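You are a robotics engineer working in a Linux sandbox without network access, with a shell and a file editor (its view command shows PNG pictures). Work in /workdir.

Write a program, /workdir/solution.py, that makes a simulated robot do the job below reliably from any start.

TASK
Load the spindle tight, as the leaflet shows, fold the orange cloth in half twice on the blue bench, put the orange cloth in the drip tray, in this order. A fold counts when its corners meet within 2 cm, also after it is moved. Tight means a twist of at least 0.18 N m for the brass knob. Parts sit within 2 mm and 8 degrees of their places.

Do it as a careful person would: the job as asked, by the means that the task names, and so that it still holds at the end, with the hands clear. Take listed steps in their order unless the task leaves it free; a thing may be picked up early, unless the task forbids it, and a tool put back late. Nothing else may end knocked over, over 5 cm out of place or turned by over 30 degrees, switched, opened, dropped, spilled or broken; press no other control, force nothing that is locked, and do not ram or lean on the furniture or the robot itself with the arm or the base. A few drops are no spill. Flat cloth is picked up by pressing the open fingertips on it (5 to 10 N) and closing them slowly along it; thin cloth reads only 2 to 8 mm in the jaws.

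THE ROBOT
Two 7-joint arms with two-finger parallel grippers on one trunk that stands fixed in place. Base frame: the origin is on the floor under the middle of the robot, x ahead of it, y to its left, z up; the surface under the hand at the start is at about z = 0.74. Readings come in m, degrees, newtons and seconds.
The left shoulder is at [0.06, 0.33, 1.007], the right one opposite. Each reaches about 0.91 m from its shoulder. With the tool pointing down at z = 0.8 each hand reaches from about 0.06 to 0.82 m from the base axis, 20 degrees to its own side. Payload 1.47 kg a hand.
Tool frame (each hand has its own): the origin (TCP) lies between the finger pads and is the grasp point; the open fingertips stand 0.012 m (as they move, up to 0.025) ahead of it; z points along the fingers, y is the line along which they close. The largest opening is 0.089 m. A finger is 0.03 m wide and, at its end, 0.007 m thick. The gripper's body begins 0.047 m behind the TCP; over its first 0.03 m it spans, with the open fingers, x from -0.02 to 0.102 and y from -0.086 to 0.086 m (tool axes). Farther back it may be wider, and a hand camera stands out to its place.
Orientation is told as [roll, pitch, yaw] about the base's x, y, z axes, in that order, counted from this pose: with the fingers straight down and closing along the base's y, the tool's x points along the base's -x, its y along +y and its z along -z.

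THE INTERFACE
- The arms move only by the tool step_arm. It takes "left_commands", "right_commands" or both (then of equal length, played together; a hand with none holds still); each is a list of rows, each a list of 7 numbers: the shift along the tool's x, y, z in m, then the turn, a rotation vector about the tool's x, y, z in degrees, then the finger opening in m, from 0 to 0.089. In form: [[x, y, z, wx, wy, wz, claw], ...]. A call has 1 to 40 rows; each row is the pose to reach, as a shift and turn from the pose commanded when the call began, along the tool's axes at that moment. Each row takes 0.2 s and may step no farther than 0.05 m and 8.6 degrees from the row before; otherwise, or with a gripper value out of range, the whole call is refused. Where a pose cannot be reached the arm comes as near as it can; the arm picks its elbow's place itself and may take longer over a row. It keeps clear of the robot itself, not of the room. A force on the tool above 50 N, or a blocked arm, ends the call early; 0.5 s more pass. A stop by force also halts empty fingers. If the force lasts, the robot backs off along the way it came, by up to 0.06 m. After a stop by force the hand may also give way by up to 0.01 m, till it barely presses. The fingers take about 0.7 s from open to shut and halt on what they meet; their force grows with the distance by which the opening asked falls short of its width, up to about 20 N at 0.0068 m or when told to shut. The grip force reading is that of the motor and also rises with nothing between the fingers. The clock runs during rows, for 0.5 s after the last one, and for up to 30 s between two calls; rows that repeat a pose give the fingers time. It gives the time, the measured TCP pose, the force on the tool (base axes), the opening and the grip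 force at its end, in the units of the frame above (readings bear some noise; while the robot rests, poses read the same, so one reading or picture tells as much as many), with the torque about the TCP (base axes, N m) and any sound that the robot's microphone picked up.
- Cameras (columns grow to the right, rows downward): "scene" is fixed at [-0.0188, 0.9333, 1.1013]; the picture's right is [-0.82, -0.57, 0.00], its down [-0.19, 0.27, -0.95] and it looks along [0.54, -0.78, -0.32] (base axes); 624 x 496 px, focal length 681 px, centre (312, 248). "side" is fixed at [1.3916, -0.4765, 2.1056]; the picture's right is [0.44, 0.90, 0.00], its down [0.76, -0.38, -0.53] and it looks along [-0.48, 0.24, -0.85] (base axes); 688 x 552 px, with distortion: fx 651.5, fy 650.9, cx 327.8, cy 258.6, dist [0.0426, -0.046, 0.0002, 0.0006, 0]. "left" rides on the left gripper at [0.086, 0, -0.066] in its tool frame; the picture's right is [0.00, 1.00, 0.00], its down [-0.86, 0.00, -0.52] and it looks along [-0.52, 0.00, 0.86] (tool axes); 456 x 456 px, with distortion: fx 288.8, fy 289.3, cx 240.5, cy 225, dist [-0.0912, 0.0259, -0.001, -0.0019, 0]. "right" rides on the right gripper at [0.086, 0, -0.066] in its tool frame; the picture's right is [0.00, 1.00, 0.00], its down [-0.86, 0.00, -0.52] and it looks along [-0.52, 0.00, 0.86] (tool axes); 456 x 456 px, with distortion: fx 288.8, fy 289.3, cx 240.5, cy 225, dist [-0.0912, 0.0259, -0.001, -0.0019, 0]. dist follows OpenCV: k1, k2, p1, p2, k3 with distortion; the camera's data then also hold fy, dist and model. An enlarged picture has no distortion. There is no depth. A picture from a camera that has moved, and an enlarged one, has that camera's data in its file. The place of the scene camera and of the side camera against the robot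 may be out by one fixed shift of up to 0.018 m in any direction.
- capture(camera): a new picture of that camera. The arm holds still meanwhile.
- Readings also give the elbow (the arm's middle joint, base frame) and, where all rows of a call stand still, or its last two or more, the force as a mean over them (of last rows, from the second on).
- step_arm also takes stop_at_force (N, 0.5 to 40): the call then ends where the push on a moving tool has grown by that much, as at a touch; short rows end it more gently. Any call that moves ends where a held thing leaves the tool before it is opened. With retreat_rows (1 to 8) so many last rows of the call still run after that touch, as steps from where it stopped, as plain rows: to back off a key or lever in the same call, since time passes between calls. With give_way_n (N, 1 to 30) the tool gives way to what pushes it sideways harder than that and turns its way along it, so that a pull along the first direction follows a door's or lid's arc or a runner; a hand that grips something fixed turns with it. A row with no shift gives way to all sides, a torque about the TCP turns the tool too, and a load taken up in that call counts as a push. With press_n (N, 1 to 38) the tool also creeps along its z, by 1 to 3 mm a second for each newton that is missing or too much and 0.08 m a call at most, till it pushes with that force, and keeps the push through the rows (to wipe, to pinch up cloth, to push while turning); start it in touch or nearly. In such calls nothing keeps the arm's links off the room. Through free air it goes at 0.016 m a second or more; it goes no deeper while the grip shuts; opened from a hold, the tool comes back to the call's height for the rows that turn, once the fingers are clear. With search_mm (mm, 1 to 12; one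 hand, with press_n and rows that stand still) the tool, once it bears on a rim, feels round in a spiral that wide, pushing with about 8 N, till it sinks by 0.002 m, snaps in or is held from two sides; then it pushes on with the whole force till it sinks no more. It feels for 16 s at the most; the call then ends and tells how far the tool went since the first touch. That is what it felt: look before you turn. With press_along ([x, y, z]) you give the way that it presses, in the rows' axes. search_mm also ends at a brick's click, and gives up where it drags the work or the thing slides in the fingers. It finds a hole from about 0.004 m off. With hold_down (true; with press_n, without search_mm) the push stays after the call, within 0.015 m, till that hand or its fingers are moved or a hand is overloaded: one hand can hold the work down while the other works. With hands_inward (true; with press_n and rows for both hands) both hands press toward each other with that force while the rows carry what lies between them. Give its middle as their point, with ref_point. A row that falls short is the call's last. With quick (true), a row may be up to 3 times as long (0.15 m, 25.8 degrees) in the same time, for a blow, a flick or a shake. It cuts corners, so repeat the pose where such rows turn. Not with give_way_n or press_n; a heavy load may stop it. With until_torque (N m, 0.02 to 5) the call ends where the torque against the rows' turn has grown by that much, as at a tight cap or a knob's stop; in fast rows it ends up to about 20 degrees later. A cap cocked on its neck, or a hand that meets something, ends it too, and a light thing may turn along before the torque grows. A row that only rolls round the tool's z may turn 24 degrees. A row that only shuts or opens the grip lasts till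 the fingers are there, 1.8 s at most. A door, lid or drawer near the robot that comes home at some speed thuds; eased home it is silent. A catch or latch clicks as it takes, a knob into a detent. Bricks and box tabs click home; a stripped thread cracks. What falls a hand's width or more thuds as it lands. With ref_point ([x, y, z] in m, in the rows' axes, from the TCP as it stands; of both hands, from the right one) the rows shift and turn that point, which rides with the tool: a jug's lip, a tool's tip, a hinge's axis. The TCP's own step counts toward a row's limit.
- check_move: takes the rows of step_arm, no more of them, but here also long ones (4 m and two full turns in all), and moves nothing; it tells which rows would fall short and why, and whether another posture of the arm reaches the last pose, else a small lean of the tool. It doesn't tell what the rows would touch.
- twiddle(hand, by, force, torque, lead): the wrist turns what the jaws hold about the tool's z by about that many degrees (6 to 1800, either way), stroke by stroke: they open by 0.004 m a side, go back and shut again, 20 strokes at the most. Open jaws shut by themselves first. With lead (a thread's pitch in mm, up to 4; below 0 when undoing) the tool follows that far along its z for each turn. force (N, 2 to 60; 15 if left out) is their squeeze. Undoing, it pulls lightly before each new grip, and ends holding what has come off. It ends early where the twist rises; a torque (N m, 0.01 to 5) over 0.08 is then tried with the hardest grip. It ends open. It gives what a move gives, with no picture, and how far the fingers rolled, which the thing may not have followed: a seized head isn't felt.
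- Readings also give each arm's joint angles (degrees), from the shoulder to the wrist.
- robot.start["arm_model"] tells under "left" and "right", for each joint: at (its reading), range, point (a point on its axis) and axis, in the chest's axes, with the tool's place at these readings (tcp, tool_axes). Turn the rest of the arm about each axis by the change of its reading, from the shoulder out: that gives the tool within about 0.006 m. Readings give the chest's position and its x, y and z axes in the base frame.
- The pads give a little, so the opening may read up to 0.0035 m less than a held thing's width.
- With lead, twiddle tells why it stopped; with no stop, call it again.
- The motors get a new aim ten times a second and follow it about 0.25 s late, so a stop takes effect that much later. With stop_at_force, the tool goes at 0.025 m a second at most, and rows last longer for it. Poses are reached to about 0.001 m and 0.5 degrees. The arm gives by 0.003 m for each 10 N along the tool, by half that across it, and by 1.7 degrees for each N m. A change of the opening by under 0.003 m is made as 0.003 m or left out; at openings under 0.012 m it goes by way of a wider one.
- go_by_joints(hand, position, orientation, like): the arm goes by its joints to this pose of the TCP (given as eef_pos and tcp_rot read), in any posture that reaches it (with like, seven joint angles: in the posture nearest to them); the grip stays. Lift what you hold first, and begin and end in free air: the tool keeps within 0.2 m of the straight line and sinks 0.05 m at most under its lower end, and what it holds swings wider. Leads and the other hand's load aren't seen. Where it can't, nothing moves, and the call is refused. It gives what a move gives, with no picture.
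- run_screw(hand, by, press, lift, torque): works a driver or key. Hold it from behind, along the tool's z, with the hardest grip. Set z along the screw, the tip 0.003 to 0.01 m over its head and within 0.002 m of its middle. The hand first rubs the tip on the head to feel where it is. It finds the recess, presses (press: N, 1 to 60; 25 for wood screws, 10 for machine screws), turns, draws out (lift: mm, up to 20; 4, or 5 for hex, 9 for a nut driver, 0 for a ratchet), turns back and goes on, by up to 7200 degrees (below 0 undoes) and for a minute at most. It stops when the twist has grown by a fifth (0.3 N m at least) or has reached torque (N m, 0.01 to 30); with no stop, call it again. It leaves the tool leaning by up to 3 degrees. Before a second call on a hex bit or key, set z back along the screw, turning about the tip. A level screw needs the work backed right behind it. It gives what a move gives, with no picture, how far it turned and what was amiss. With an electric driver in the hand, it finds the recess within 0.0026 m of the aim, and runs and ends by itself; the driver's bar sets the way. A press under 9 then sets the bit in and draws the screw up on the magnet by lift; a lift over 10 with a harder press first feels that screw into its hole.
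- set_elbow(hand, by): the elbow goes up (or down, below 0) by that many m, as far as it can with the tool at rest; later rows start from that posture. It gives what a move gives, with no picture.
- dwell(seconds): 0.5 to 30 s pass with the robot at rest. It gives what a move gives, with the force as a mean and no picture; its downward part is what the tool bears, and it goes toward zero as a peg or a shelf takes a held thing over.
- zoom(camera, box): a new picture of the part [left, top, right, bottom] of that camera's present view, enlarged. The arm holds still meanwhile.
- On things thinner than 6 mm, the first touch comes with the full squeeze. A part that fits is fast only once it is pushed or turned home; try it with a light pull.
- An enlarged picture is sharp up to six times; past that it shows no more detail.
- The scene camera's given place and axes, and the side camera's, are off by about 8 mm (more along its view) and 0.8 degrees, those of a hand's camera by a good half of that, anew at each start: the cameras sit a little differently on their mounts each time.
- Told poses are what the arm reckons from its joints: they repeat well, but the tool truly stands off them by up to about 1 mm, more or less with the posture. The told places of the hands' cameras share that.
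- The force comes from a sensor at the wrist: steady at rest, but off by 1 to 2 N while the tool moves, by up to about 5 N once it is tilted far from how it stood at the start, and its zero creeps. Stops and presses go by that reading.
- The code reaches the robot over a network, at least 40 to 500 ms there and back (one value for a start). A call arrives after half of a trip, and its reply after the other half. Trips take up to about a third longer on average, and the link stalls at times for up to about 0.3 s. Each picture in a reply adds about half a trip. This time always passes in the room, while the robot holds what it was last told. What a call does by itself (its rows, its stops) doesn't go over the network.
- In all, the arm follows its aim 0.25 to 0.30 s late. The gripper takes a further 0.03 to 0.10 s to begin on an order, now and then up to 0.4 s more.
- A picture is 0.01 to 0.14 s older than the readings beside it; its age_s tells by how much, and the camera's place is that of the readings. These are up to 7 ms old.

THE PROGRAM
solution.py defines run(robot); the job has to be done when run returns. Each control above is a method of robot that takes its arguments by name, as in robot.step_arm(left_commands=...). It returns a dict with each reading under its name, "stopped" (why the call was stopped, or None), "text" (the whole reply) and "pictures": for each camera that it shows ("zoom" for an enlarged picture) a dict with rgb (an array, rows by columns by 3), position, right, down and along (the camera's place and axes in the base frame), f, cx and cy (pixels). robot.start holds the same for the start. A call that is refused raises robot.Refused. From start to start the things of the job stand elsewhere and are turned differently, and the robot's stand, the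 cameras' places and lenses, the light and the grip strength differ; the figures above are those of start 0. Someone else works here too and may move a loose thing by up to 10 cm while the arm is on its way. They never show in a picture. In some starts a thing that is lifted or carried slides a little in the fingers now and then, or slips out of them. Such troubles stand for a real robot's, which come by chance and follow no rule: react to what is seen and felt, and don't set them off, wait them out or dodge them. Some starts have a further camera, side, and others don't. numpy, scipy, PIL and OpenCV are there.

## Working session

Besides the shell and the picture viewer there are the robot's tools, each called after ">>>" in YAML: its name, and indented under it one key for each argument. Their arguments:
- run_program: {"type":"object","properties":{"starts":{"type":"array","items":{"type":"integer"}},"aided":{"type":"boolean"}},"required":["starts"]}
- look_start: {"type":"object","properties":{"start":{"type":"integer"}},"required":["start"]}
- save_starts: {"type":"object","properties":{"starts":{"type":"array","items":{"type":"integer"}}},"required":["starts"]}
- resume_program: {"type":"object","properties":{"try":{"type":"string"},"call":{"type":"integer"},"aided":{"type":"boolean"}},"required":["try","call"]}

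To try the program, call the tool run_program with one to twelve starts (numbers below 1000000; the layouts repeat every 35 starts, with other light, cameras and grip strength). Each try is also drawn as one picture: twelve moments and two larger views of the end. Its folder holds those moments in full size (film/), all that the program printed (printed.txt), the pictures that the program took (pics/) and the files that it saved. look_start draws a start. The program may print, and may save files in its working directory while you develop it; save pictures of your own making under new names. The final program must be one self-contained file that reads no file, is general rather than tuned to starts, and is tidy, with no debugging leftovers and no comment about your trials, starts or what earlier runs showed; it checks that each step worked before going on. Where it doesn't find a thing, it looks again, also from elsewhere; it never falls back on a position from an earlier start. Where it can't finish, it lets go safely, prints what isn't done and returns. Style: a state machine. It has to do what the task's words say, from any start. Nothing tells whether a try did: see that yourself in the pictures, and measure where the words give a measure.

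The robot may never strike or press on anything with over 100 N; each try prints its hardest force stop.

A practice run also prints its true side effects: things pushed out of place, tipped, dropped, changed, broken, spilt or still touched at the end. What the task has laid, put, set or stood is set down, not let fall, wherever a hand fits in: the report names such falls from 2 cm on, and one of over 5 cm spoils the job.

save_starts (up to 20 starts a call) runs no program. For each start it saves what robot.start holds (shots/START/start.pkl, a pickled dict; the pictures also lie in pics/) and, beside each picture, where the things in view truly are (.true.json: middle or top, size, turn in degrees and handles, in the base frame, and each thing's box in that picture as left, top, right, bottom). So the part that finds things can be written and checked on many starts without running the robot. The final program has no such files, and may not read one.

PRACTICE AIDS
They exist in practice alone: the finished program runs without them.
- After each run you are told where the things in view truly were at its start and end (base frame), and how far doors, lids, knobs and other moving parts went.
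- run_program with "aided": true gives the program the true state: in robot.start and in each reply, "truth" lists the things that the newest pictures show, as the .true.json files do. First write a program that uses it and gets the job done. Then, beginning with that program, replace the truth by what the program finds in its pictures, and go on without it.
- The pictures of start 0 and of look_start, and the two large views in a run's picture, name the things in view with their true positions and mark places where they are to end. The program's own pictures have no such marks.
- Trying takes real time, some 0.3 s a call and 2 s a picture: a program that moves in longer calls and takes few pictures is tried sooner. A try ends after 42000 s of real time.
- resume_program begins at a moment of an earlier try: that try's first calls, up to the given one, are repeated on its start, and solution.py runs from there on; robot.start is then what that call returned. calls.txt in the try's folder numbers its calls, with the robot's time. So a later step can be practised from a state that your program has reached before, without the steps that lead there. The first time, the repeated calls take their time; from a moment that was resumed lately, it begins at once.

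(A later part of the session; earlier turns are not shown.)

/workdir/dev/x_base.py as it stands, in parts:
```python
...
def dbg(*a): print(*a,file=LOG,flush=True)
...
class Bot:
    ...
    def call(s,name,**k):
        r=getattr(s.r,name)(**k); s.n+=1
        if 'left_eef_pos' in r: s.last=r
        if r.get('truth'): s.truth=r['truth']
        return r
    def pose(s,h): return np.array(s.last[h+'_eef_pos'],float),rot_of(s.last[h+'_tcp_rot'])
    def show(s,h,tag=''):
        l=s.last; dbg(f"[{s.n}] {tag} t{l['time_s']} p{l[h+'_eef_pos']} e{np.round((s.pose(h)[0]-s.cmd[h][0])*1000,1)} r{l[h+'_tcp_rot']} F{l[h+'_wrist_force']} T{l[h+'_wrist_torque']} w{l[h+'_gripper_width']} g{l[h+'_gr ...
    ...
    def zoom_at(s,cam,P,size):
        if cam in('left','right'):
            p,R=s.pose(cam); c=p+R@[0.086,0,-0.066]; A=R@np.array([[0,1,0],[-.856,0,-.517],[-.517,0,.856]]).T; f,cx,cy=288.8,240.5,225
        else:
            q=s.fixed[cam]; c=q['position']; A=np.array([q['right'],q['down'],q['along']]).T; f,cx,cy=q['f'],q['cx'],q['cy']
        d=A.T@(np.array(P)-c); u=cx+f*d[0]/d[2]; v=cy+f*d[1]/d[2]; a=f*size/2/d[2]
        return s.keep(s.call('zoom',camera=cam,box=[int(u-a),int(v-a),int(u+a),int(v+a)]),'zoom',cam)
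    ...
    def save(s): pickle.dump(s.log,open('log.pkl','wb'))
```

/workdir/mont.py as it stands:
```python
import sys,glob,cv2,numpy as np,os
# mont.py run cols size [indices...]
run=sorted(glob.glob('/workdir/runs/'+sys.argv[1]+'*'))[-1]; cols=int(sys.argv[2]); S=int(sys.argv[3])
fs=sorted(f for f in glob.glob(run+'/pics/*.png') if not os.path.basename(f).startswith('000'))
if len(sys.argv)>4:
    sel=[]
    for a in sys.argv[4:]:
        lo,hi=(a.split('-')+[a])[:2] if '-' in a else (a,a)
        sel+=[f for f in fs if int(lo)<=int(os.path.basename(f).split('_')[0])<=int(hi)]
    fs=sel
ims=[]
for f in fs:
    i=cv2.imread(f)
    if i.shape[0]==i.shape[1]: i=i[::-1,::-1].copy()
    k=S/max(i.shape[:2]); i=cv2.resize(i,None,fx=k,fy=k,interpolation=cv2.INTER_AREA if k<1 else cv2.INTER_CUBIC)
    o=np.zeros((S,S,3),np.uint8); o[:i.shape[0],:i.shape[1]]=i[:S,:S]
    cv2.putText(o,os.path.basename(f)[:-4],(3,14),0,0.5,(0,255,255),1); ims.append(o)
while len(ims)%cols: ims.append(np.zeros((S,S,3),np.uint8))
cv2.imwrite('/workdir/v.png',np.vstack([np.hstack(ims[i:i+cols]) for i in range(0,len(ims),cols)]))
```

```bash
cd /workdir; ls $(./last); cut -c1-330 $(./last)/dbg.txt; python3 mont.py 006 5 380
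```

```text
calls.txt
dbg.txt
film
film.png
log.pkl
pics
printed.txt
solution.py
[3]  t4.3 p[0.5567, 0.4033, 0.7696] e[ 0.  -0.7 -0.1] r[-0.1, -22.0, 0.0] F[0.0, 0.2, -0.1] T[-0.03, -0.02, 0.0] w0.0319 g0.1  []
[4] grip t5.5 p[0.5566, 0.4032, 0.7695] e[-0.1 -0.8 -0.2] r[-0.1, -22.0, 0.0] F[0.2, 0.2, -0.2] T[-0.03, 0.02, 0.0] w0.0168 g16.7  []
[7] above t10.2 p[0.5485, 0.1291, 0.8837] e[-0.2 -0.9 -0. ] r[-0.1, -22.0, 0.0] F[0.0, -0.1, -0.2] T[0.02, -0.01, 0.02] w0.0168 g16.8  []
[9] ins t12.2 p[0.5486, 0.1295, 0.8772] e[-0.1 -0.5  0. ] r[0.0, -22.0, 0.0] F[0.0, 0.6, 0.1] T[-0.01, 0.02, 0.0] w0.0168 g16.8  ['stopped in row 6 (left hand): the force on the tool changed by as much as was asked']
[10] search t20.8 p[0.5481, 0.1302, 0.8005] e[0. 0. 0.] r[0.0, -22.0, 0.0] F[0.2, -0.3, -0.3] T[0.04, 0.01, 0.02] w0.0168 g16.9  ['the left tool went since the first touch: [-0.0005, 0.0007, -0.0771]']
[11] down t22.9 p[0.5484, 0.1296, 0.7776] e[ 0.3 -0.6  0. ] r[0.0, -22.0, 0.0] F[-0.2, 0.4, 0.7] T[0.01, 0.01, 0.02] w0.0168 g16.3  ['stopped in row 6 (left hand): the force on the tool changed by as much as was asked']
bottom at 0.7478655939013507
[13]  t24.1 p[0.548, 0.1304, 0.7774] e[-0.1  0.2 -0.2] r[0.0, -22.0, 0.0] F[0.0, 0.1, -0.2] T[-0.01, -0.01, 0.01] w0.0281 g0.0  []
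[{'name': 'dipping spindle', 'centre': [0.558, 0.13, 0.795], 'size': [0.072, 0.07, 0.11], 'yaw': -176.0, 'tilt': 0, 'foot_top_z': [0.74, 0.85]}]
[18]  t30.0 p[0.406, 0.2523, 0.7675] e[-0.4 -0.7 -0.3] r[0.0, -22.0, 0.0] F[0.0, -0.4, -0.1] T[0.06, -0.01, 0.04] w0.0641 g0.1  []
[19] grip t31.8 p[0.4059, 0.2522, 0.7675] e[-0.5 -0.8 -0.3] r[0.1, -22.0, 0.0] F[0.1, -0.2, -0.3] T[0.03, 0.0, 0.0] w0.0485 g20.0  []
[22] above t36.2 p[0.5493, 0.1294, 0.8813] e[-0.1 -0.6 -0.5] r[0.0, -22.0, 0.0] F[0.2, 0.1, -1.7] T[-0.01, 0.04, 0.0] w0.0485 g19.8  []
[24] ins t38.1 p[0.5494, 0.13, 0.8744] e[-0.  0.  0.] r[0.1, -21.9, 0.0] F[-0.7, 0.3, -2.0] T[0.01, 0.03, 0.01] w0.0485 g19.9  ['stopped in row 6 (left hand): the force on the tool changed by as much as was asked']
[25] search t50.7 p[0.55, 0.1296, 0.7956] e[0. 0. 0.] r[0.0, -22.0, 0.0] F[0.0, 0.0, -1.9] T[0.0, 0.0, 0.01] w0.0485 g20.1  []
[26] down t52.0 p[0.5501, 0.1296, 0.7895] e[0.1 0.  0. ] r[0.0, -22.0, 0.0] F[0.0, 0.5, -0.3] T[-0.01, 0.01, 0.0] w0.0485 g19.6  ['stopped in row 2 (left hand): the force on the tool changed by as much as was asked']
bottom at 0.7616805303063994
[28]  t53.1 p[0.5495, 0.1303, 0.7894] e[-0.5  0.7 -0.1] r[0.0, -22.0, 0.0] F[0.0, 0.0, -0.1] T[0.0, -0.01, 0.01] w0.06 g0.2  []
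[{'name': 'dipping spindle', 'centre': [0.559, 0.13, 0.795], 'size': [0.072, 0.07, 0.11], 'yaw': -176.0, 'tilt': 0, 'foot_top_z': [0.74, 0.85]}]
[33]  t58.9 p[0.6253, 0.2065, 0.7678] e[-0.7  0.5 -0.2] r[-0.1, -0.1, -29.8] F[0.0, 0.1, -0.1] T[-0.02, 0.01, 0.0] w0.0319 g0.2  []
[34] grip t60.1 p[0.6253, 0.2065, 0.7677] e[-0.7  0.5 -0.3] r[-0.1, -0.1, -29.8] F[-0.1, 0.1, 0.3] T[-0.01, -0.02, 0.0] w0.0168 g14.9  []
[37] above t64.3 p[0.5584, 0.1306, 0.8821] e[-0.6  0.6  0.1] r[0.0, 0.0, 0.1] F[0.2, 0.0, 0.1] T[0.0, 0.02, 0.0] w0.0168 g15.3  []
[39] ins t67.3 p[0.5582, 0.1302, 0.8618] e[-0.8  0.2 -0.2] r[0.0, 0.0, 0.1] F[0.0, 0.1, -0.2] T[-0.01, 0.0, 0.01] w0.0168 g15.4  []
[40] down t70.4 p[0.5586, 0.1304, 0.8094] e[-0.4  0.4  0. ] r[0.0, 0.0, 0.1] F[-0.1, -0.1, 0.5] T[0.03, -0.01, 0.0] w0.0163 g15.5  ['stopped in row 11 (left hand): the force on the tool changed by as much as was asked']
bottom at 0.7814487392713946
[42]  t71.5 p[0.5585, 0.1304, 0.8094] e[-0.5  0.4  0. ] r[0.0, 0.0, 0.1] F[0.3, 0.0, 0.1] T[0.0, 0.05, 0.0] w0.0281 g0.1  []
[{'name': 'dipping spindle', 'centre': [0.559, 0.13, 0.795], 'size': [0.072, 0.07, 0.11], 'yaw': -176.0, 'tilt': 0, 'foot_top_z': [0.74, 0.85]}]
[47]  t77.0 p[0.4693, 0.134, 0.7671] e[-0.7  0.   0.2] r[0.0, 0.0, 0.1] F[0.0, 0.2, 0.4] T[-0.03, 0.0, 0.0] w0.0559 g0.2  []
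[48] grip t78.0 p[0.4692, 0.134, 0.7671] e[-0.8  0.   0.2] r[0.0, 0.0, 0.1] F[-0.2, 0.3, 0.5] T[-0.03, -0.02, 0.0] w0.0408 g16.1  []
[51] above t81.8 p[0.5583, 0.1308, 0.8809] e[-0.7  0.8  0. ] r[0.0, 0.0, 0.1] F[0.1, 0.0, -0.9] T[0.0, 0.02, 0.0] w0.0408 g16.8  []
[53] ins t84.8 p[0.5583, 0.1305, 0.8609] e[-0.7  0.5  0. ] r[0.0, 0.0, 0.1] F[0.3, 0.1, -0.9] T[-0.01, 0.05, 0.0] w0.0408 g16.3  []
[54] down t87.5 p[0.5588, 0.1305, 0.823] e[-0.2  0.5  0. ] r[0.0, 0.0, 0.1] F[0.1, 0.0, 0.7] T[-0.01, 0.01, 0.0] w0.0408 g16.6  ['stopped in row 9 (left hand): the force on the tool changed by as much as was asked']
bottom at 0.7961430931517058
[56]  t88.7 p[0.5588, 0.1305, 0.8229] e[-0.2  0.5 -0.1] r[0.0, 0.0, 0.1] F[0.2, 0.1, 0.3] T[-0.01, 0.03, 0.0] w0.0521 g0.1  []
[{'name': 'dipping spindle', 'centre': [0.559, 0.13, 0.795], 'size': [0.072, 0.07, 0.11], 'yaw': -176.0, 'tilt': 0, 'foot_top_z': [0.74, 0.85]}]
[61]  t95.5 p[0.6411, 0.1204, 0.7701] e[0.1 0.4 2.1] r[0.4, 0.0, 90.0] F[1.1, 0.0, 4.5] T[0.04, 0.31, -0.01] w0.0324 g0.4  []
[62] grip t96.5 p[0.6408, 0.1198, 0.7691] e[-0.2 -0.2  1.1] r[0.0, -0.2, 89.9] F[-0.1, -0.8, 2.8] T[0.0, 0.05, 0.01] w0.0168 g17.9  []
[65] above t102.2 p[0.5586, 0.1298, 0.8813] e[-0.4 -0.2 -0.7] r[0.0, 0.0, 0.3] F[0.5, 0.1, 0.3] T[-0.02, 0.08, 0.0] w0.0168 g18.2  []
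[67] ins t105.1 p[0.5583, 0.1303, 0.8618] e[-0.7  0.3 -0.2] r[0.0, 0.0, 0.3] F[0.1, 0.2, 0.5] T[-0.03, 0.01, 0.0] w0.0168 g18.7  []
[68] down t107.0 p[0.5585, 0.1301, 0.8421] e[-0.5  0.1  0. ] r[0.0, 0.0, 0.3] F[0.0, -0.1, 1.1] T[0.04, 0.0, 0.0] w0.0168 g18.2  ['stopped in row 5 (left hand): the force on the tool changed by as much as was asked']
bottom at 0.8141487392713945
[70]  t108.1 p[0.5585, 0.13, 0.842] e[-0.5  0.  -0.1] r[0.0, 0.0, 0.3] F[0.2, -0.1, 0.3] T[0.03, 0.03, 0.01] w0.0281 g0.1  []
[{'name': 'dipping spindle', 'centre': [0.559, 0.13, 0.795], 'size': [0.072, 0.07, 0.11], 'yaw': -176.0, 'tilt': 0, 'foot_top_z': [0.74, 0.85]}]
[75]  t114.1 p[0.4244, 0.3309, 0.7674] e[-1.6 -0.1 -0.1] r[0.0, 0.0, 0.3] F[0.4, 0.0, 0.6] T[0.01, 0.07, 0.0] w0.048 g0.1  []
[76] grip t115.1 p[0.4243, 0.3309, 0.7674] e[-1.7 -0.1 -0.1] r[-0.1, 0.0, 0.3] F[-0.1, -0.2, 0.3] T[-0.02, -0.01, 0.0] w0.0329 g15.6  []
[79] above t121.3 p[0.559, 0.1309, 0.8809] e[ 0.   0.9 -0.6] r[0.0, 0.0, 0.4] F[0.5, -0.1, -0.3] T[0.01, 0.08, 0.0] w0.0329 g16.1  []
[81] ins t123.1 p[0.5579, 0.1301, 0.8749] e[-1.1  0.1  0. ] r[0.0, 0.1, 0.3] F[-0.1, 0.4, 0.1] T[-0.04, 0.06, 0.0] w0.0329 g15.8  ['stopped in row 5 (left hand): the force on the tool changed by as much as was asked']
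[82] search t127.4 p[0.5577, 0.1305, 0.8545] e[0. 0. 0.] r[-0.1, -0.2, 0.4] F[-0.2, 0.6, 0.8] T[-0.04, 0.01, 0.0] w0.0329 g16.7  ['the left tool went since the first touch: [-0.0004, 0.0003, -0.0207]', 'stopped in row 4 (left hand): it sank and bears again, or is held from two sides; the commanded pose is now the measured one']
[83] down t128.6 p[0.5578, 0.1304, 0.8545] e[ 0.1 -0.1  0. ] r[-0.1, -0.2, 0.4] F[0.0, 0.3, 0.7] T[-0.01, 0.02, 0.01] w0.0329 g16.2  ['stopped in row 1 (left hand): the force on the tool changed by as much as was asked']
bottom at 0.8269817935557547
[85]  t129.7 p[0.5578, 0.1304, 0.8544] e[ 0.1 -0.1 -0.1] r[-0.1, -0.2, 0.4] F[0.1, 0.2, 0.0] T[-0.02, 0.02, 0.01] w0.0444 g0.0  []
[{'name': 'dipping spindle', 'centre': [0.559, 0.13, 0.795], 'size': [0.072, 0.07, 0.11], 'yaw': -176.0, 'tilt': 0, 'foot_top_z': [0.74, 0.85]}]
[90]  t135.9 p[0.3556, 0.4007, 0.7754] e[ 0.6 -0.3 -0.4] r[0.1, -0.2, -0.1] F[0.0, 0.1, 0.1] T[0.0, 0.01, 0.01] w0.0413 g0.0  []
[91] grip t137.6 p[0.3555, 0.4007, 0.7754] e[ 0.5 -0.3 -0.4] r[0.2, -0.2, -0.1] F[0.2, 0.1, 0.3] T[-0.01, 0.02, 0.0] w0.0257 g19.7  []
[94] above t144.3 p[0.5591, 0.1296, 0.8892] e[ 0.1 -0.4 -0.6] r[0.0, -0.1, -0.1] F[0.4, 0.2, -0.5] T[-0.02, 0.06, 0.0] w0.0257 g19.1  []
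[96] ins t146.5 p[0.5591, 0.1295, 0.8837] e[ 0.1 -0.5  0. ] r[0.1, -0.1, -0.1] F[-1.1, -0.4, -1.1] T[0.08, 0.01, 0.01] w0.0257 g19.2  ['stopped in row 7 (left hand): the force on the tool changed by as much as was asked']
bottom at 0.8478821064040262
```

View /workdir/v.png

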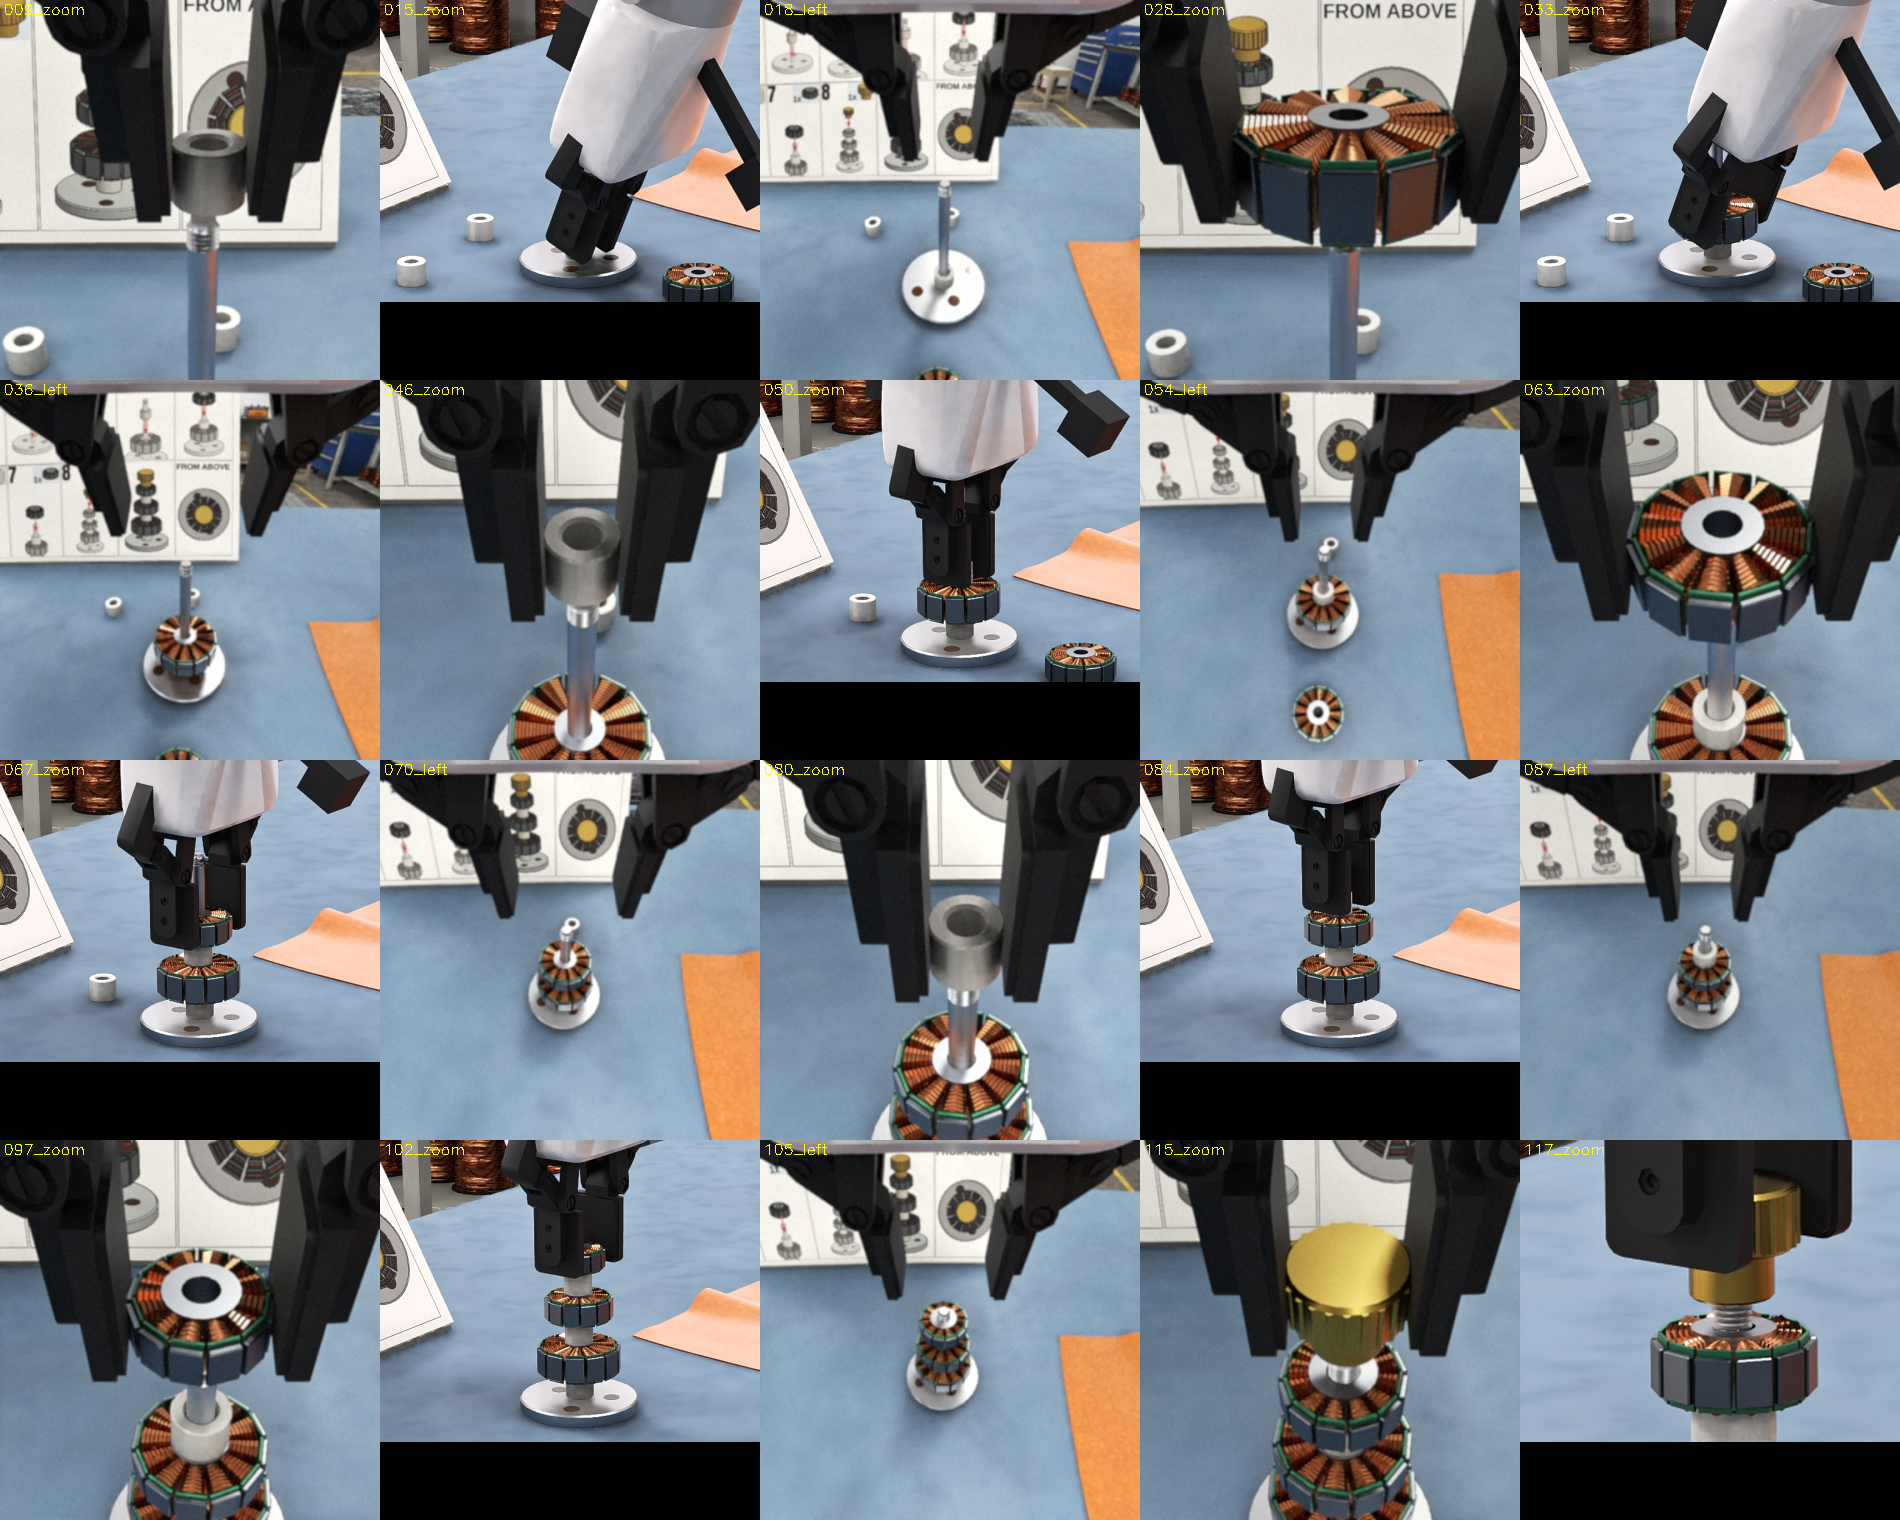

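```bash
cd /workdir; cat > dev/e4.py <<'E'
def run(robot):
    H='left'
    r=robot.dwell(seconds=0.5); st=robot.start; robot.start=r
    b=Bot(robot); b.w[H]=0.018
    b.fixed={'scene':{'position':np.array([-0.0188,0.9333,1.1013]),'right':np.array([-0.8194,-0.5732,0.]),'down':np.array([-0.1857,0.2655,-0.9461]),'along':np.array([0.5423,-0.7752,-0.324]),'f':681.4,'cx':312.0,'cy':248.0}}
    sp=[0.559,0.13]
    def tr(): dbg([(t['name'],t['centre'],t['yaw'],t['tilt'],{k:v for k,v in t.items() if k not in('name','centre','yaw','tilt','size','foot_top_z','box')}) for t in b.truth if t['name'] in('dipping spindle','brass knob','small stator','large stator')])
    b.show(H)
    for i in range(4):
        r=b.call('twiddle',hand=H,by=720,lead=1.25,torque=0.25); b.show(H,'tw')
        b.zoom_at('scene',[sp[0],sp[1],0.81],0.14); tr()
    b.save()
E
./mk e4
```

```text
(no output)
```

>>> resume_program:
  try: "006_start0"
  call: 97
  aided: true

```text
start 0: the program ran to its end; ended at 343 s after 9 calls; force stops 0; side effects: none; picture: runs/007_start0/film.png
truly, at the start (base frame, m): dipping spindle middle [0.558, 0.13, 0.795], turned -176.0 degrees; white spacer middle [0.641, 0.12, 0.747], turned -160.0 degrees; large stator middle [0.415, 0.253, 0.75], turned 59.0 degrees; white spacer middle [0.626, 0.206, 0.747], turned 55.0 degrees; medium stator middle [0.47, 0.134, 0.748], turned 82.0 degrees; white spacer middle [0.566, 0.404, 0.747], turned -103.0 degrees; small stator middle [0.426, 0.331, 0.747], turned -12.0 degrees; brass knob middle [0.355, 0.401, 0.751], turned -77.0 degrees; orange cloth middle [0.455, -0.135, 0.741], its own corners [[0.314, 0.017, 0.741], [0.299, -0.271, 0.741], [0.596, -0.287, 0.741], [0.608, -0.003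, 0.741]], 100% lying open; blue bench top [0.6, -0.1, 0.74], turned -90.0 degrees; drip tray top [0.495, -0.453, 0.744], turned -82.0 degrees; leaflet middle [0.816, 0.261, 0.873], turned -89.0 degrees; drip tray middle [0.495, -0.453, 0.75], turned -82.0 degrees
truly, at the end (base frame, m): dipping spindle middle [0.561, 0.133, 0.795], turned -54.0 degrees; white spacer middle [0.561, 0.133, 0.82], turned -132.0 degrees; large stator middle [0.561, 0.133, 0.772], turned 180.0 degrees; white spacer middle [0.561, 0.133, 0.789], turned -151.0 degrees; medium stator middle [0.561, 0.132, 0.804], turned -159.0 degrees; white spacer middle [0.561, 0.133, 0.755], turned 19.0 degrees; small stator middle [0.561, 0.133, 0.834], turned 107.0 degrees; brass knob middle [0.561, 0.133, 0.853], turned -77.0 degrees; orange cloth middle [0.455, -0.135, 0.741], its own corners [[0.314, 0.017, 0.741], [0.299, -0.271, 0.741], [0.596, -0.287, 0.741], [0.608, -0.003, 0.741]], 100% lying open; blue bench top [0.6, -0.1, 0.74], turned -90.0 degrees; drip tray top [0.495, -0.453, 0.744], turned -82.0 degrees; leaflet middle [0.816, 0.261, 0.873], turned -89.0 degrees; drip tray middle [0.495, -0.453, 0.75], turned -82.0 degrees
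```

```bash
cd /workdir; cut -c1-630 $(./last)/dbg.txt
```

```text
[0]  t147.8 p[0.5593, 0.1297, 0.8835] e[0. 0. 0.] r[0.1, 0.0, -0.1] F[-1.0, -0.2, -1.3] T[0.04, 0.06, 0.01] w0.0257 g19.7  []
[1] tw t195.8 p[0.5608, 0.1302, 0.8816] e[ 1.5  0.5 -1.9] r[0.2, -0.5, -0.1] F[0.2, -0.2, 0.8] T[0.04, 0.04, 0.01] w0.0391 g0.0  ['fingers rolled: 720.0', 'strokes: 5']
[('dipping spindle', [0.56, 0.131, 0.795], 145.0, 0, {}), ('large stator', [0.56, 0.13, 0.772], 20.0, 0, {}), ('small stator', [0.56, 0.131, 0.834], -50.0, 0, {}), ('brass knob', [0.56, 0.131, 0.858], -77.0, 0, {})]
[3] tw t244.2 p[0.5624, 0.129, 0.8792] e[ 3.1 -0.7 -4.3] r[-0.5, -0.7, -0.3] F[0.3, 0.4, 0.2] T[-0.04, 0.04, 0.01] w0.0391 g0.0  ['fingers rolled: 720.0', 'strokes: 5']
[('dipping spindle', [0.56, 0.129, 0.795], 103.0, 0, {}), ('large stator', [0.56, 0.128, 0.772], -23.0, 0, {}), ('small stator', [0.56, 0.129, 0.834], -92.0, 0, {}), ('brass knob', [0.56, 0.129, 0.855], -77.0, 0, {})]
[5] tw t293.2 p[0.5637, 0.1298, 0.8773] e[ 4.4  0.1 -6.2] r[-0.8, -0.6, -0.5] F[0.4, 0.4, 0.3] T[-0.06, 0.06, 0.01] w0.0391 g0.0  ['fingers rolled: 720.0', 'strokes: 5']
[('dipping spindle', [0.562, 0.13, 0.795], -59.0, 0, {}), ('large stator', [0.562, 0.13, 0.772], 175.0, 0, {}), ('small stator', [0.562, 0.13, 0.834], 105.0, 0, {}), ('brass knob', [0.562, 0.13, 0.853], -78.0, 0, {})]
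[7] tw t342.5 p[0.5611, 0.1323, 0.8775] e[ 1.8  2.6 -6. ] r[-1.2, -0.8, -0.3] F[0.5, 0.4, 0.2] T[-0.05, 0.09, 0.01] w0.0391 g0.1  ['fingers rolled: 720.0', 'strokes: 5']
[('dipping spindle', [0.561, 0.133, 0.795], -54.0, 0, {}), ('large stator', [0.561, 0.133, 0.772], 180.0, 0, {}), ('small stator', [0.561, 0.133, 0.834], 107.0, 0, {}), ('brass knob', [0.561, 0.133, 0.853], -77.0, 0, {})]
```

```bash
cd /workdir; cat >> dev/x_base.py <<'E'
SCENE0={'scene':{'position':np.array([-0.0188,0.9333,1.1013]),'right':np.array([-0.8194,-0.5732,0.]),'down':np.array([-0.1857,0.2655,-0.9461]),'along':np.array([0.5423,-0.7752,-0.324]),'f':681.4,'cx':312.0,'cy':248.0},
 'side':{'position':np.array([1.3916,-0.4765,2.1056]),'right':np.array([0.4446,0.8957,0.]),'down':np.array([0.7571,-0.3758,-0.5344]),'along':np.array([-0.4787,0.2376,-0.8452]),'f':651.5,'cx':327.8,'cy':258.6}}
E
cat > dev/e5.py <<'E'
def run(robot):
    H='left'
    r=robot.dwell(seconds=0.5); st=robot.start; robot.start=r
    b=Bot(robot); b.w[H]=0.018; b.fixed=SCENE0
    sp=[0.559,0.13]
    def tr():
        b.zoom_at('scene',[sp[0],sp[1],0.81],0.14)
        dbg('    ',[(t['name'][:5],t['centre'],t['yaw'],t['tilt']) for t in b.truth if t['name'] in('dipping spindle','brass knob','small stator')])
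    def turn(a,step,w,dz=0,hold=0,**k):
        n=int(np.ceil(abs(a)/step))
        rows=[[0,0,dz*(i+1)/n,0,0,a*(i+1)/n,w] for i in range(n)]
        b.call('step_arm',left_commands=rows+[rows[-1]]*hold,**k); b.w[H]=w; b.cmd[H]=b.pose(H); b.show(H,f'turn {a}')
    def grip(w): b.call('step_arm',left_commands=[[0,0,0,0,0,0,w]]); b.w[H]=w
    b.show(H)
    turn(60,20,0.018,press_n=4); tr()
    for i in range(7):
        grip(0.036); turn(-270,23,0.036); grip(0.0)
        turn(270,23,0.0,press_n=4,until_torque=0.08); tr()
        if b.last['stopped']: break
    for press in (10,15,20):
        grip(0.036); turn(-90,23,0.036); grip(0.0)
        turn(0.01,1,0.0,hold=8,press_n=press); 
        turn(80,2,0.0,press_n=press,until_torque=0.25); tr()
    grip(0.036); turn(0.01,1,0.036); grip(0.)
    turn(0.01,1,0.0,hold=8,press_n=15)
    for i in range(8): turn(-3,1,0.0,press_n=15)
    tr()
    b.save()
E
./mk e5
```

```text
(no output)
```

>>> resume_program:
  try: "006_start0"
  call: 97
  aided: true

```text
start 0: the program ran to its end; ended at 268 s after 64 calls; force stops 0; side effects: dip medium is still touched; dip small is still touched; picture: runs/008_start0/film.png
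truly, at the start (base frame, m): dipping spindle middle [0.558, 0.13, 0.795], turned -176.0 degrees; white spacer middle [0.641, 0.12, 0.747], turned -160.0 degrees; large stator middle [0.415, 0.253, 0.75], turned 59.0 degrees; white spacer middle [0.626, 0.206, 0.747], turned 55.0 degrees; medium stator middle [0.47, 0.134, 0.748], turned 82.0 degrees; white spacer middle [0.566, 0.404, 0.747], turned -103.0 degrees; small stator middle [0.426, 0.331, 0.747], turned -12.0 degrees; brass knob middle [0.355, 0.401, 0.751], turned -77.0 degrees; orange cloth middle [0.455, -0.135, 0.741], its own corners [[0.314, 0.017, 0.741], [0.299, -0.271, 0.741], [0.596, -0.287, 0.741], [0.608, -0.003, 0.741]], 100% lying open; blue bench top [0.6, -0.1, 0.74], turned -90.0 degrees; drip tray top [0.495, -0.453, 0.744], turned -82.0 degrees; leaflet middle [0.816, 0.261, 0.873], turned -89.0 degrees; drip tray middle [0.495, -0.453, 0.75], turned -82.0 degrees
truly, at the end (base frame, m): dipping spindle middle [0.562, 0.129, 0.795], turned 163.0 degrees; white spacer middle [0.563, 0.129, 0.82], turned -47.0 degrees; large stator middle [0.562, 0.129, 0.772], turned 22.0 degrees; white spacer middle [0.563, 0.129, 0.789], turned 13.0 degrees; medium stator middle [0.563, 0.129, 0.804], turned -17.0 degrees; white spacer middle [0.562, 0.129, 0.755], turned -133.0 degrees; small stator middle [0.562, 0.129, 0.834], turned 56.0 degrees; brass knob middle [0.562, 0.129, 0.854], turned 142.0 degrees; orange cloth middle [0.455, -0.135, 0.741], its own corners [[0.314, 0.017, 0.741], [0.299, -0.271, 0.741], [0.596, -0.287, 0.741], [0.608, -0.003, 0.741]], 100% lying open; blue bench top [0.6, -0.1, 0.74], turned -90.0 degrees; drip tray top [0.495, -0.453, 0.744], turned -82.0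 degrees; leaflet middle [0.816, 0.261, 0.873], turned -89.0 degrees; drip tray middle [0.495, -0.453, 0.75], turned -82.0 degrees
```

```bash
cd /workdir; sed 's/ e\[0. 0. 0.\]//; s/stopped in row/row/' $(./last)/dbg.txt | cut -c1-260
```

```text
[0]  t147.8 p[0.5593, 0.1297, 0.8835] r[0.1, 0.0, -0.1] F[-1.0, -0.2, -1.3] T[0.04, 0.06, 0.01] w0.0257 g19.7  []
[1] turn 60 t149.0 p[0.5596, 0.1297, 0.8833] r[0.2, -0.2, -59.3] F[-1.6, 1.6, 2.1] T[0.04, -0.09, -0.02] w0.0257 g20.0  ['left hand out of reach, approached as far as the arm can: row 3 (row 3: joint 7 at its end (1 is at the shoulder); short by 0.0 m and 1.0 
     [('dippi', [0.559, 0.13, 0.795], -179.0, 0), ('small', [0.559, 0.129, 0.834], -13.0, 0), ('brass', [0.559, 0.13, 0.86], -136.0, 0)]
[4] turn -270 t153.5 p[0.5595, 0.1298, 0.8816] r[-0.1, -0.2, -148.8] F[0.3, 0.1, 0.0] T[-0.01, 0.05, 0.0] w0.036 g0.0  []
[6] turn 270 t158.4 p[0.5596, 0.1283, 0.8808] r[-0.1, -0.1, -59.2] F[-0.5, -2.4, 3.2] T[-0.02, 0.01, 0.01] w0.0264 g20.0  []
     [('dippi', [0.56, 0.128, 0.795], 176.0, 0), ('small', [0.559, 0.128, 0.834], -18.0, 0), ('brass', [0.56, 0.128, 0.859], -46.0, 0)]
[9] turn -270 t163.6 p[0.5596, 0.1294, 0.8786] r[0.2, 0.1, -148.9] F[0.2, -0.1, 0.1] T[0.02, 0.02, 0.0] w0.0365 g0.1  []
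[11] turn 270 t168.8 p[0.5599, 0.1294, 0.8775] r[0.1, 0.1, -59.2] F[-1.3, 0.5, 3.6] T[0.01, 0.04, 0.02] w0.0257 g19.7  []
     [('dippi', [0.56, 0.13, 0.795], 176.0, 0), ('small', [0.56, 0.129, 0.834], -18.0, 0), ('brass', [0.56, 0.13, 0.858], 43.0, 0)]
[14] turn -270 t173.4 p[0.5594, 0.1292, 0.8757] r[-0.3, -0.2, -148.7] F[0.1, -0.4, 0.0] T[0.06, 0.02, 0.0] w0.0355 g0.0  []
[16] turn 270 t178.3 p[0.5599, 0.1288, 0.875] r[-0.1, -0.2, -59.2] F[1.3, -1.8, 3.4] T[0.03, 0.13, 0.03] w0.0264 g20.1  []
     [('dippi', [0.56, 0.129, 0.795], 174.0, 0), ('small', [0.559, 0.129, 0.834], -20.0, 0), ('brass', [0.56, 0.129, 0.857], 133.0, 0)]
[19] turn -270 t182.9 p[0.5592, 0.13, 0.8731] r[-0.2, -0.1, -149.0] F[0.0, -0.2, 0.1] T[0.04, 0.0, 0.0] w0.036 g0.1  []
[21] turn 270 t188.2 p[0.5592, 0.1292, 0.8719] r[0.1, -0.2, -59.2] F[-1.4, 0.4, 4.4] T[0.03, 0.07, 0.03] w0.0257 g19.9  []
     [('dippi', [0.559, 0.13, 0.795], 171.0, 0), ('small', [0.559, 0.129, 0.834], -24.0, 0), ('brass', [0.559, 0.13, 0.856], -137.0, 0)]
[24] turn -270 t192.8 p[0.5595, 0.1295, 0.87] r[0.2, -0.1, -148.8] F[0.4, 0.0, 0.3] T[0.01, 0.05, 0.0] w0.0355 g0.0  []
[26] turn 270 t197.2 p[0.5595, 0.1302, 0.8689] r[0.0, 0.1, -59.1] F[-0.6, 1.0, 4.2] T[0.06, 0.1, 0.02] w0.0259 g20.4  []
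     [('dippi', [0.56, 0.13, 0.795], 170.0, 0), ('small', [0.56, 0.129, 0.834], -25.0, 0), ('brass', [0.56, 0.13, 0.855], -48.0, 0)]
[29] turn -270 t201.7 p[0.5593, 0.1298, 0.8669] r[-0.2, -0.1, -148.7] F[0.4, -0.3, 0.5] T[0.06, 0.07, 0.0] w0.036 g0.1  []
[31] turn 270 t205.0 p[0.5596, 0.1305, 0.867] r[-0.2, 0.0, 122.1] F[0.9, 0.3, 0.6] T[-0.02, 0.1, -0.03] w0.0257 g20.0  ['row 5 (left hand): the torque grew by the amount asked; the commanded pose is now the measured one']
     [('dippi', [0.56, 0.13, 0.795], 167.0, 0), ('small', [0.56, 0.13, 0.834], -100.0, 0), ('brass', [0.56, 0.13, 0.855], -137.0, 0)]
[34] turn -90 t207.7 p[0.5596, 0.1302, 0.867] r[0.0, 0.1, -147.8] F[-0.1, 0.3, 0.5] T[-0.05, -0.01, 0.01] w0.0355 g0.1  []
[36] turn 0.01 t211.1 p[0.5601, 0.1298, 0.8669] r[-0.1, 0.2, -147.9] F[-3.5, 3.6, 10.5] T[0.02, 0.13, 0.0] w0.0259 g19.6  []
[37] turn 80 t219.8 p[0.561, 0.1292, 0.8667] r[-0.2, 0.4, 132.1] F[1.4, 1.2, 9.7] T[-0.13, 0.07, 0.03] w0.0259 g20.0  []
     [('dippi', [0.561, 0.129, 0.795], 165.0, 0), ('small', [0.561, 0.13, 0.834], -169.0, 0), ('brass', [0.561, 0.129, 0.855], 143.0, 0)]
[40] turn -90 t222.8 p[0.559, 0.1302, 0.8615] r[-0.2, 0.1, -137.7] F[-0.1, 0.1, 0.4] T[-0.01, -0.02, 0.0] w0.036 g0.1  []
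[42] turn 0.01 t226.2 p[0.5609, 0.1291, 0.8584] r[-0.1, 0.4, -137.9] F[-3.8, 2.4, 14.6] T[0.12, 0.13, 0.01] w0.0319 g19.3  []
[43] turn 80 t234.8 p[0.561, 0.1292, 0.8544] r[-0.4, 0.5, 142.2] F[0.1, 1.5, 14.2] T[0.01, 0.02, 0.03] w0.0319 g20.1  []
     [('dippi', [0.561, 0.13, 0.795], 164.0, 0), ('small', [0.561, 0.129, 0.834], 113.0, 0), ('brass', [0.561, 0.13, 0.854], 143.0, 0)]
[46] turn -90 t237.8 p[0.5596, 0.1305, 0.8459] r[-0.2, 0.1, -127.7] F[0.5, 0.5, 0.0] T[-0.06, 0.08, 0.0] w0.0365 g0.1  []
[48] turn 0.01 t241.2 p[0.5614, 0.1295, 0.8377] r[0.0, 0.3, -128.1] F[-1.9, 2.0, 13.3] T[0.05, 0.12, 0.0] w0.0317 g19.5  []
[49] turn 80 t251.4 p[0.562, 0.129, 0.8375] r[-0.3, 0.5, 152.2] F[-3.1, 3.6, 19.8] T[-0.06, 0.12, 0.03] w0.0317 g20.1  []
     [('dippi', [0.562, 0.129, 0.795], 163.0, 0), ('small', [0.562, 0.129, 0.834], 32.0, 0), ('brass', [0.562, 0.129, 0.854], 141.0, 0)]
[52] turn 0.01 t254.3 p[0.5621, 0.1288, 0.8368] r[-0.3, 0.4, 152.1] F[-3.4, 3.4, 18.8] T[0.13, 0.02, 0.02] w0.0377 g2.8  []
[54] turn 0.01 t258.0 p[0.562, 0.1289, 0.8376] r[-0.3, 0.6, 152.2] F[-0.8, 1.8, 16.4] T[-0.05, 0.08, 0.0] w0.0317 g19.2  []
[55] turn -3 t259.2 p[0.562, 0.1289, 0.8376] r[-0.3, 0.6, 154.9] F[0.1, 0.8, 14.4] T[-0.06, 0.07, 0.0] w0.0317 g19.2  []
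[56] turn -3 t260.4 p[0.5621, 0.1289, 0.8376] r[-0.3, 0.5, 157.8] F[-0.1, 0.8, 14.1] T[-0.09, 0.12, 0.0] w0.0317 g18.7  []
[57] turn -3 t261.6 p[0.5622, 0.1289, 0.8376] r[-0.2, 0.6, 161.1] F[-1.0, 2.1, 14.6] T[0.01, 0.13, -0.01] w0.0317 g19.1  []
[58] turn -3 t262.9 p[0.5622, 0.1289, 0.8376] r[-0.2, 0.6, 163.9] F[0.0, 1.2, 14.1] T[-0.07, 0.12, -0.01] w0.0317 g19.1  []
[59] turn -3 t264.1 p[0.5623, 0.1289, 0.8376] r[-0.1, 0.5, 166.9] F[-0.9, 1.8, 16.5] T[0.06, 0.04, -0.01] w0.0317 g19.6  []
[60] turn -3 t265.4 p[0.5623, 0.1288, 0.8376] r[-0.2, 0.6, 170.0] F[-1.0, 1.8, 16.5] T[-0.06, 0.11, 0.0] w0.0317 g18.8  []
[61] turn -3 t266.6 p[0.5622, 0.1289, 0.8376] r[-0.1, 0.7, 172.9] F[0.4, 0.5, 14.1] T[-0.04, 0.04, -0.05] w0.0317 g19.4  []
[62] turn -3 t267.9 p[0.5623, 0.1288, 0.8376] r[-0.2, 0.6, 175.8] F[-0.7, 1.9, 16.5] T[-0.02, 0.12, -0.04] w0.0317 g18.9  []
     [('dippi', [0.562, 0.129, 0.795], 163.0, 0), ('small', [0.562, 0.129, 0.834], 56.0, 0), ('brass', [0.562, 0.129, 0.854], 142.0, 0)]
```

```bash
cd /workdir; cat > dev/e5.py <<'E'
def run(robot):
    H='left'
    r=robot.dwell(seconds=0.5); st=robot.start; robot.start=r
    b=Bot(robot); b.w[H]=0.018; b.fixed=SCENE0
    sp=[0.559,0.13]
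    def tr():
        b.zoom_at('scene',[sp[0],sp[1],0.81],0.14)
        dbg('    ',[(t['name'][:5],t['centre'],t['yaw'],t['tilt']) for t in b.truth if t['name'] in('dipping spindle','brass knob','small stator')])
    def turn(a,step,w,dz=0,hold=0,show=True,**k):
        n=int(np.ceil(abs(a)/step))
        rows=[[0,0,dz*(i+1)/n,0,0,a*(i+1)/n,w] for i in range(n)]
        b.call('step_arm',left_commands=rows+[rows[-1]]*hold,**k); b.w[H]=w; b.cmd[H]=b.pose(H)
        if show: b.show(H,f'turn {a}')
    def grip(w): b.call('step_arm',left_commands=[[0,0,0,0,0,0,w]]); b.w[H]=w
    z=b.pose(H)[0][2]
    turn(50,20,0.018,press_n=4)
    for i in range(8):
        grip(0.036); turn(-270,23,0.036,dz=b.pose(H)[0][2]-z,show=False); grip(0.0)
        turn(270,23,0.0,press_n=4,until_torque=0.08); z=max(z-0.00094,0.8772)
        if b.last['stopped']: break
    tr()
    grip(0.036); yaw=b.last[H+'_tcp_rot'][2]; yaw+=360*(yaw<-55); turn(yaw-120,23,0.036,dz=b.pose(H)[0][2]-z); grip(0.0)
    for press in (8,14,):
        turn(0.01,1,0.0,hold=6,press_n=press)
        for i in range(5): turn(6,2,0.0,press_n=press)
        tr()
    grip(0.036); turn(0.01,1,0.036,dz=b.pose(H)[0][2]-z); grip(0.)
    turn(0.01,1,0.0,hold=8,press_n=14)
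    for i in range(8): turn(-2,1,0.0,press_n=14)
    tr()
    b.save()
E
./mk e5
```

```text
(no output)
```

>>> resume_program:
  try: "006_start0"
  call: 97
  aided: true

```text
start 0: the program ran to its end; ended at 258 s after 65 calls; force stops 0; side effects: dip knob is still touched; picture: runs/009_start0/film.png
truly, at the start (base frame, m): dipping spindle middle [0.558, 0.13, 0.795], turned -176.0 degrees; white spacer middle [0.641, 0.12, 0.747], turned -160.0 degrees; large stator middle [0.415, 0.253, 0.75], turned 59.0 degrees; white spacer middle [0.626, 0.206, 0.747], turned 55.0 degrees; medium stator middle [0.47, 0.134, 0.748], turned 82.0 degrees; white spacer middle [0.566, 0.404, 0.747], turned -103.0 degrees; small stator middle [0.426, 0.331, 0.747], turned -12.0 degrees; brass knob middle [0.355, 0.401, 0.751], turned -77.0 degrees; orange cloth middle [0.455, -0.135, 0.741], its own corners [[0.314, 0.017, 0.741], [0.299, -0.271, 0.741], [0.596, -0.287, 0.741], [0.608, -0.003, 0.741]], 100% lying open; blue bench top [0.6, -0.1, 0.74], turned -90.0 degrees; drip tray top [0.495, -0.453, 0.744], turned -82.0 degrees; leaflet middle [0.816, 0.261, 0.873], turned -89.0 degrees; drip tray middle [0.495, -0.453, 0.75], turned -82.0 degrees
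truly, at the end (base frame, m): dipping spindle middle [0.56, 0.127, 0.795], turned 80.0 degrees; white spacer middle [0.56, 0.127, 0.82], turned 2.0 degrees; large stator middle [0.56, 0.127, 0.772], turned -47.0 degrees; white spacer middle [0.56, 0.128, 0.789], turned -18.0 degrees; medium stator middle [0.56, 0.128, 0.804], turned -25.0 degrees; white spacer middle [0.56, 0.128, 0.755], turned 152.0 degrees; small stator middle [0.56, 0.128, 0.834], turned -119.0 degrees; brass knob middle [0.56, 0.127, 0.853], turned 47.0 degrees; orange cloth middle [0.455, -0.135, 0.741], its own corners [[0.314, 0.017, 0.741], [0.299, -0.271, 0.741], [0.596, -0.287, 0.741], [0.608, -0.003, 0.741]], 100% lying open; blue bench top [0.6, -0.1, 0.74], turned -90.0 degrees; drip tray top [0.495, -0.453, 0.744], turned -82.0 degrees; leaflet middle [0.816, 0.261, 0.873], turned -89.0 degrees; drip tray middle [0.495, -0.453, 0.75], turned -82.0 degrees
```

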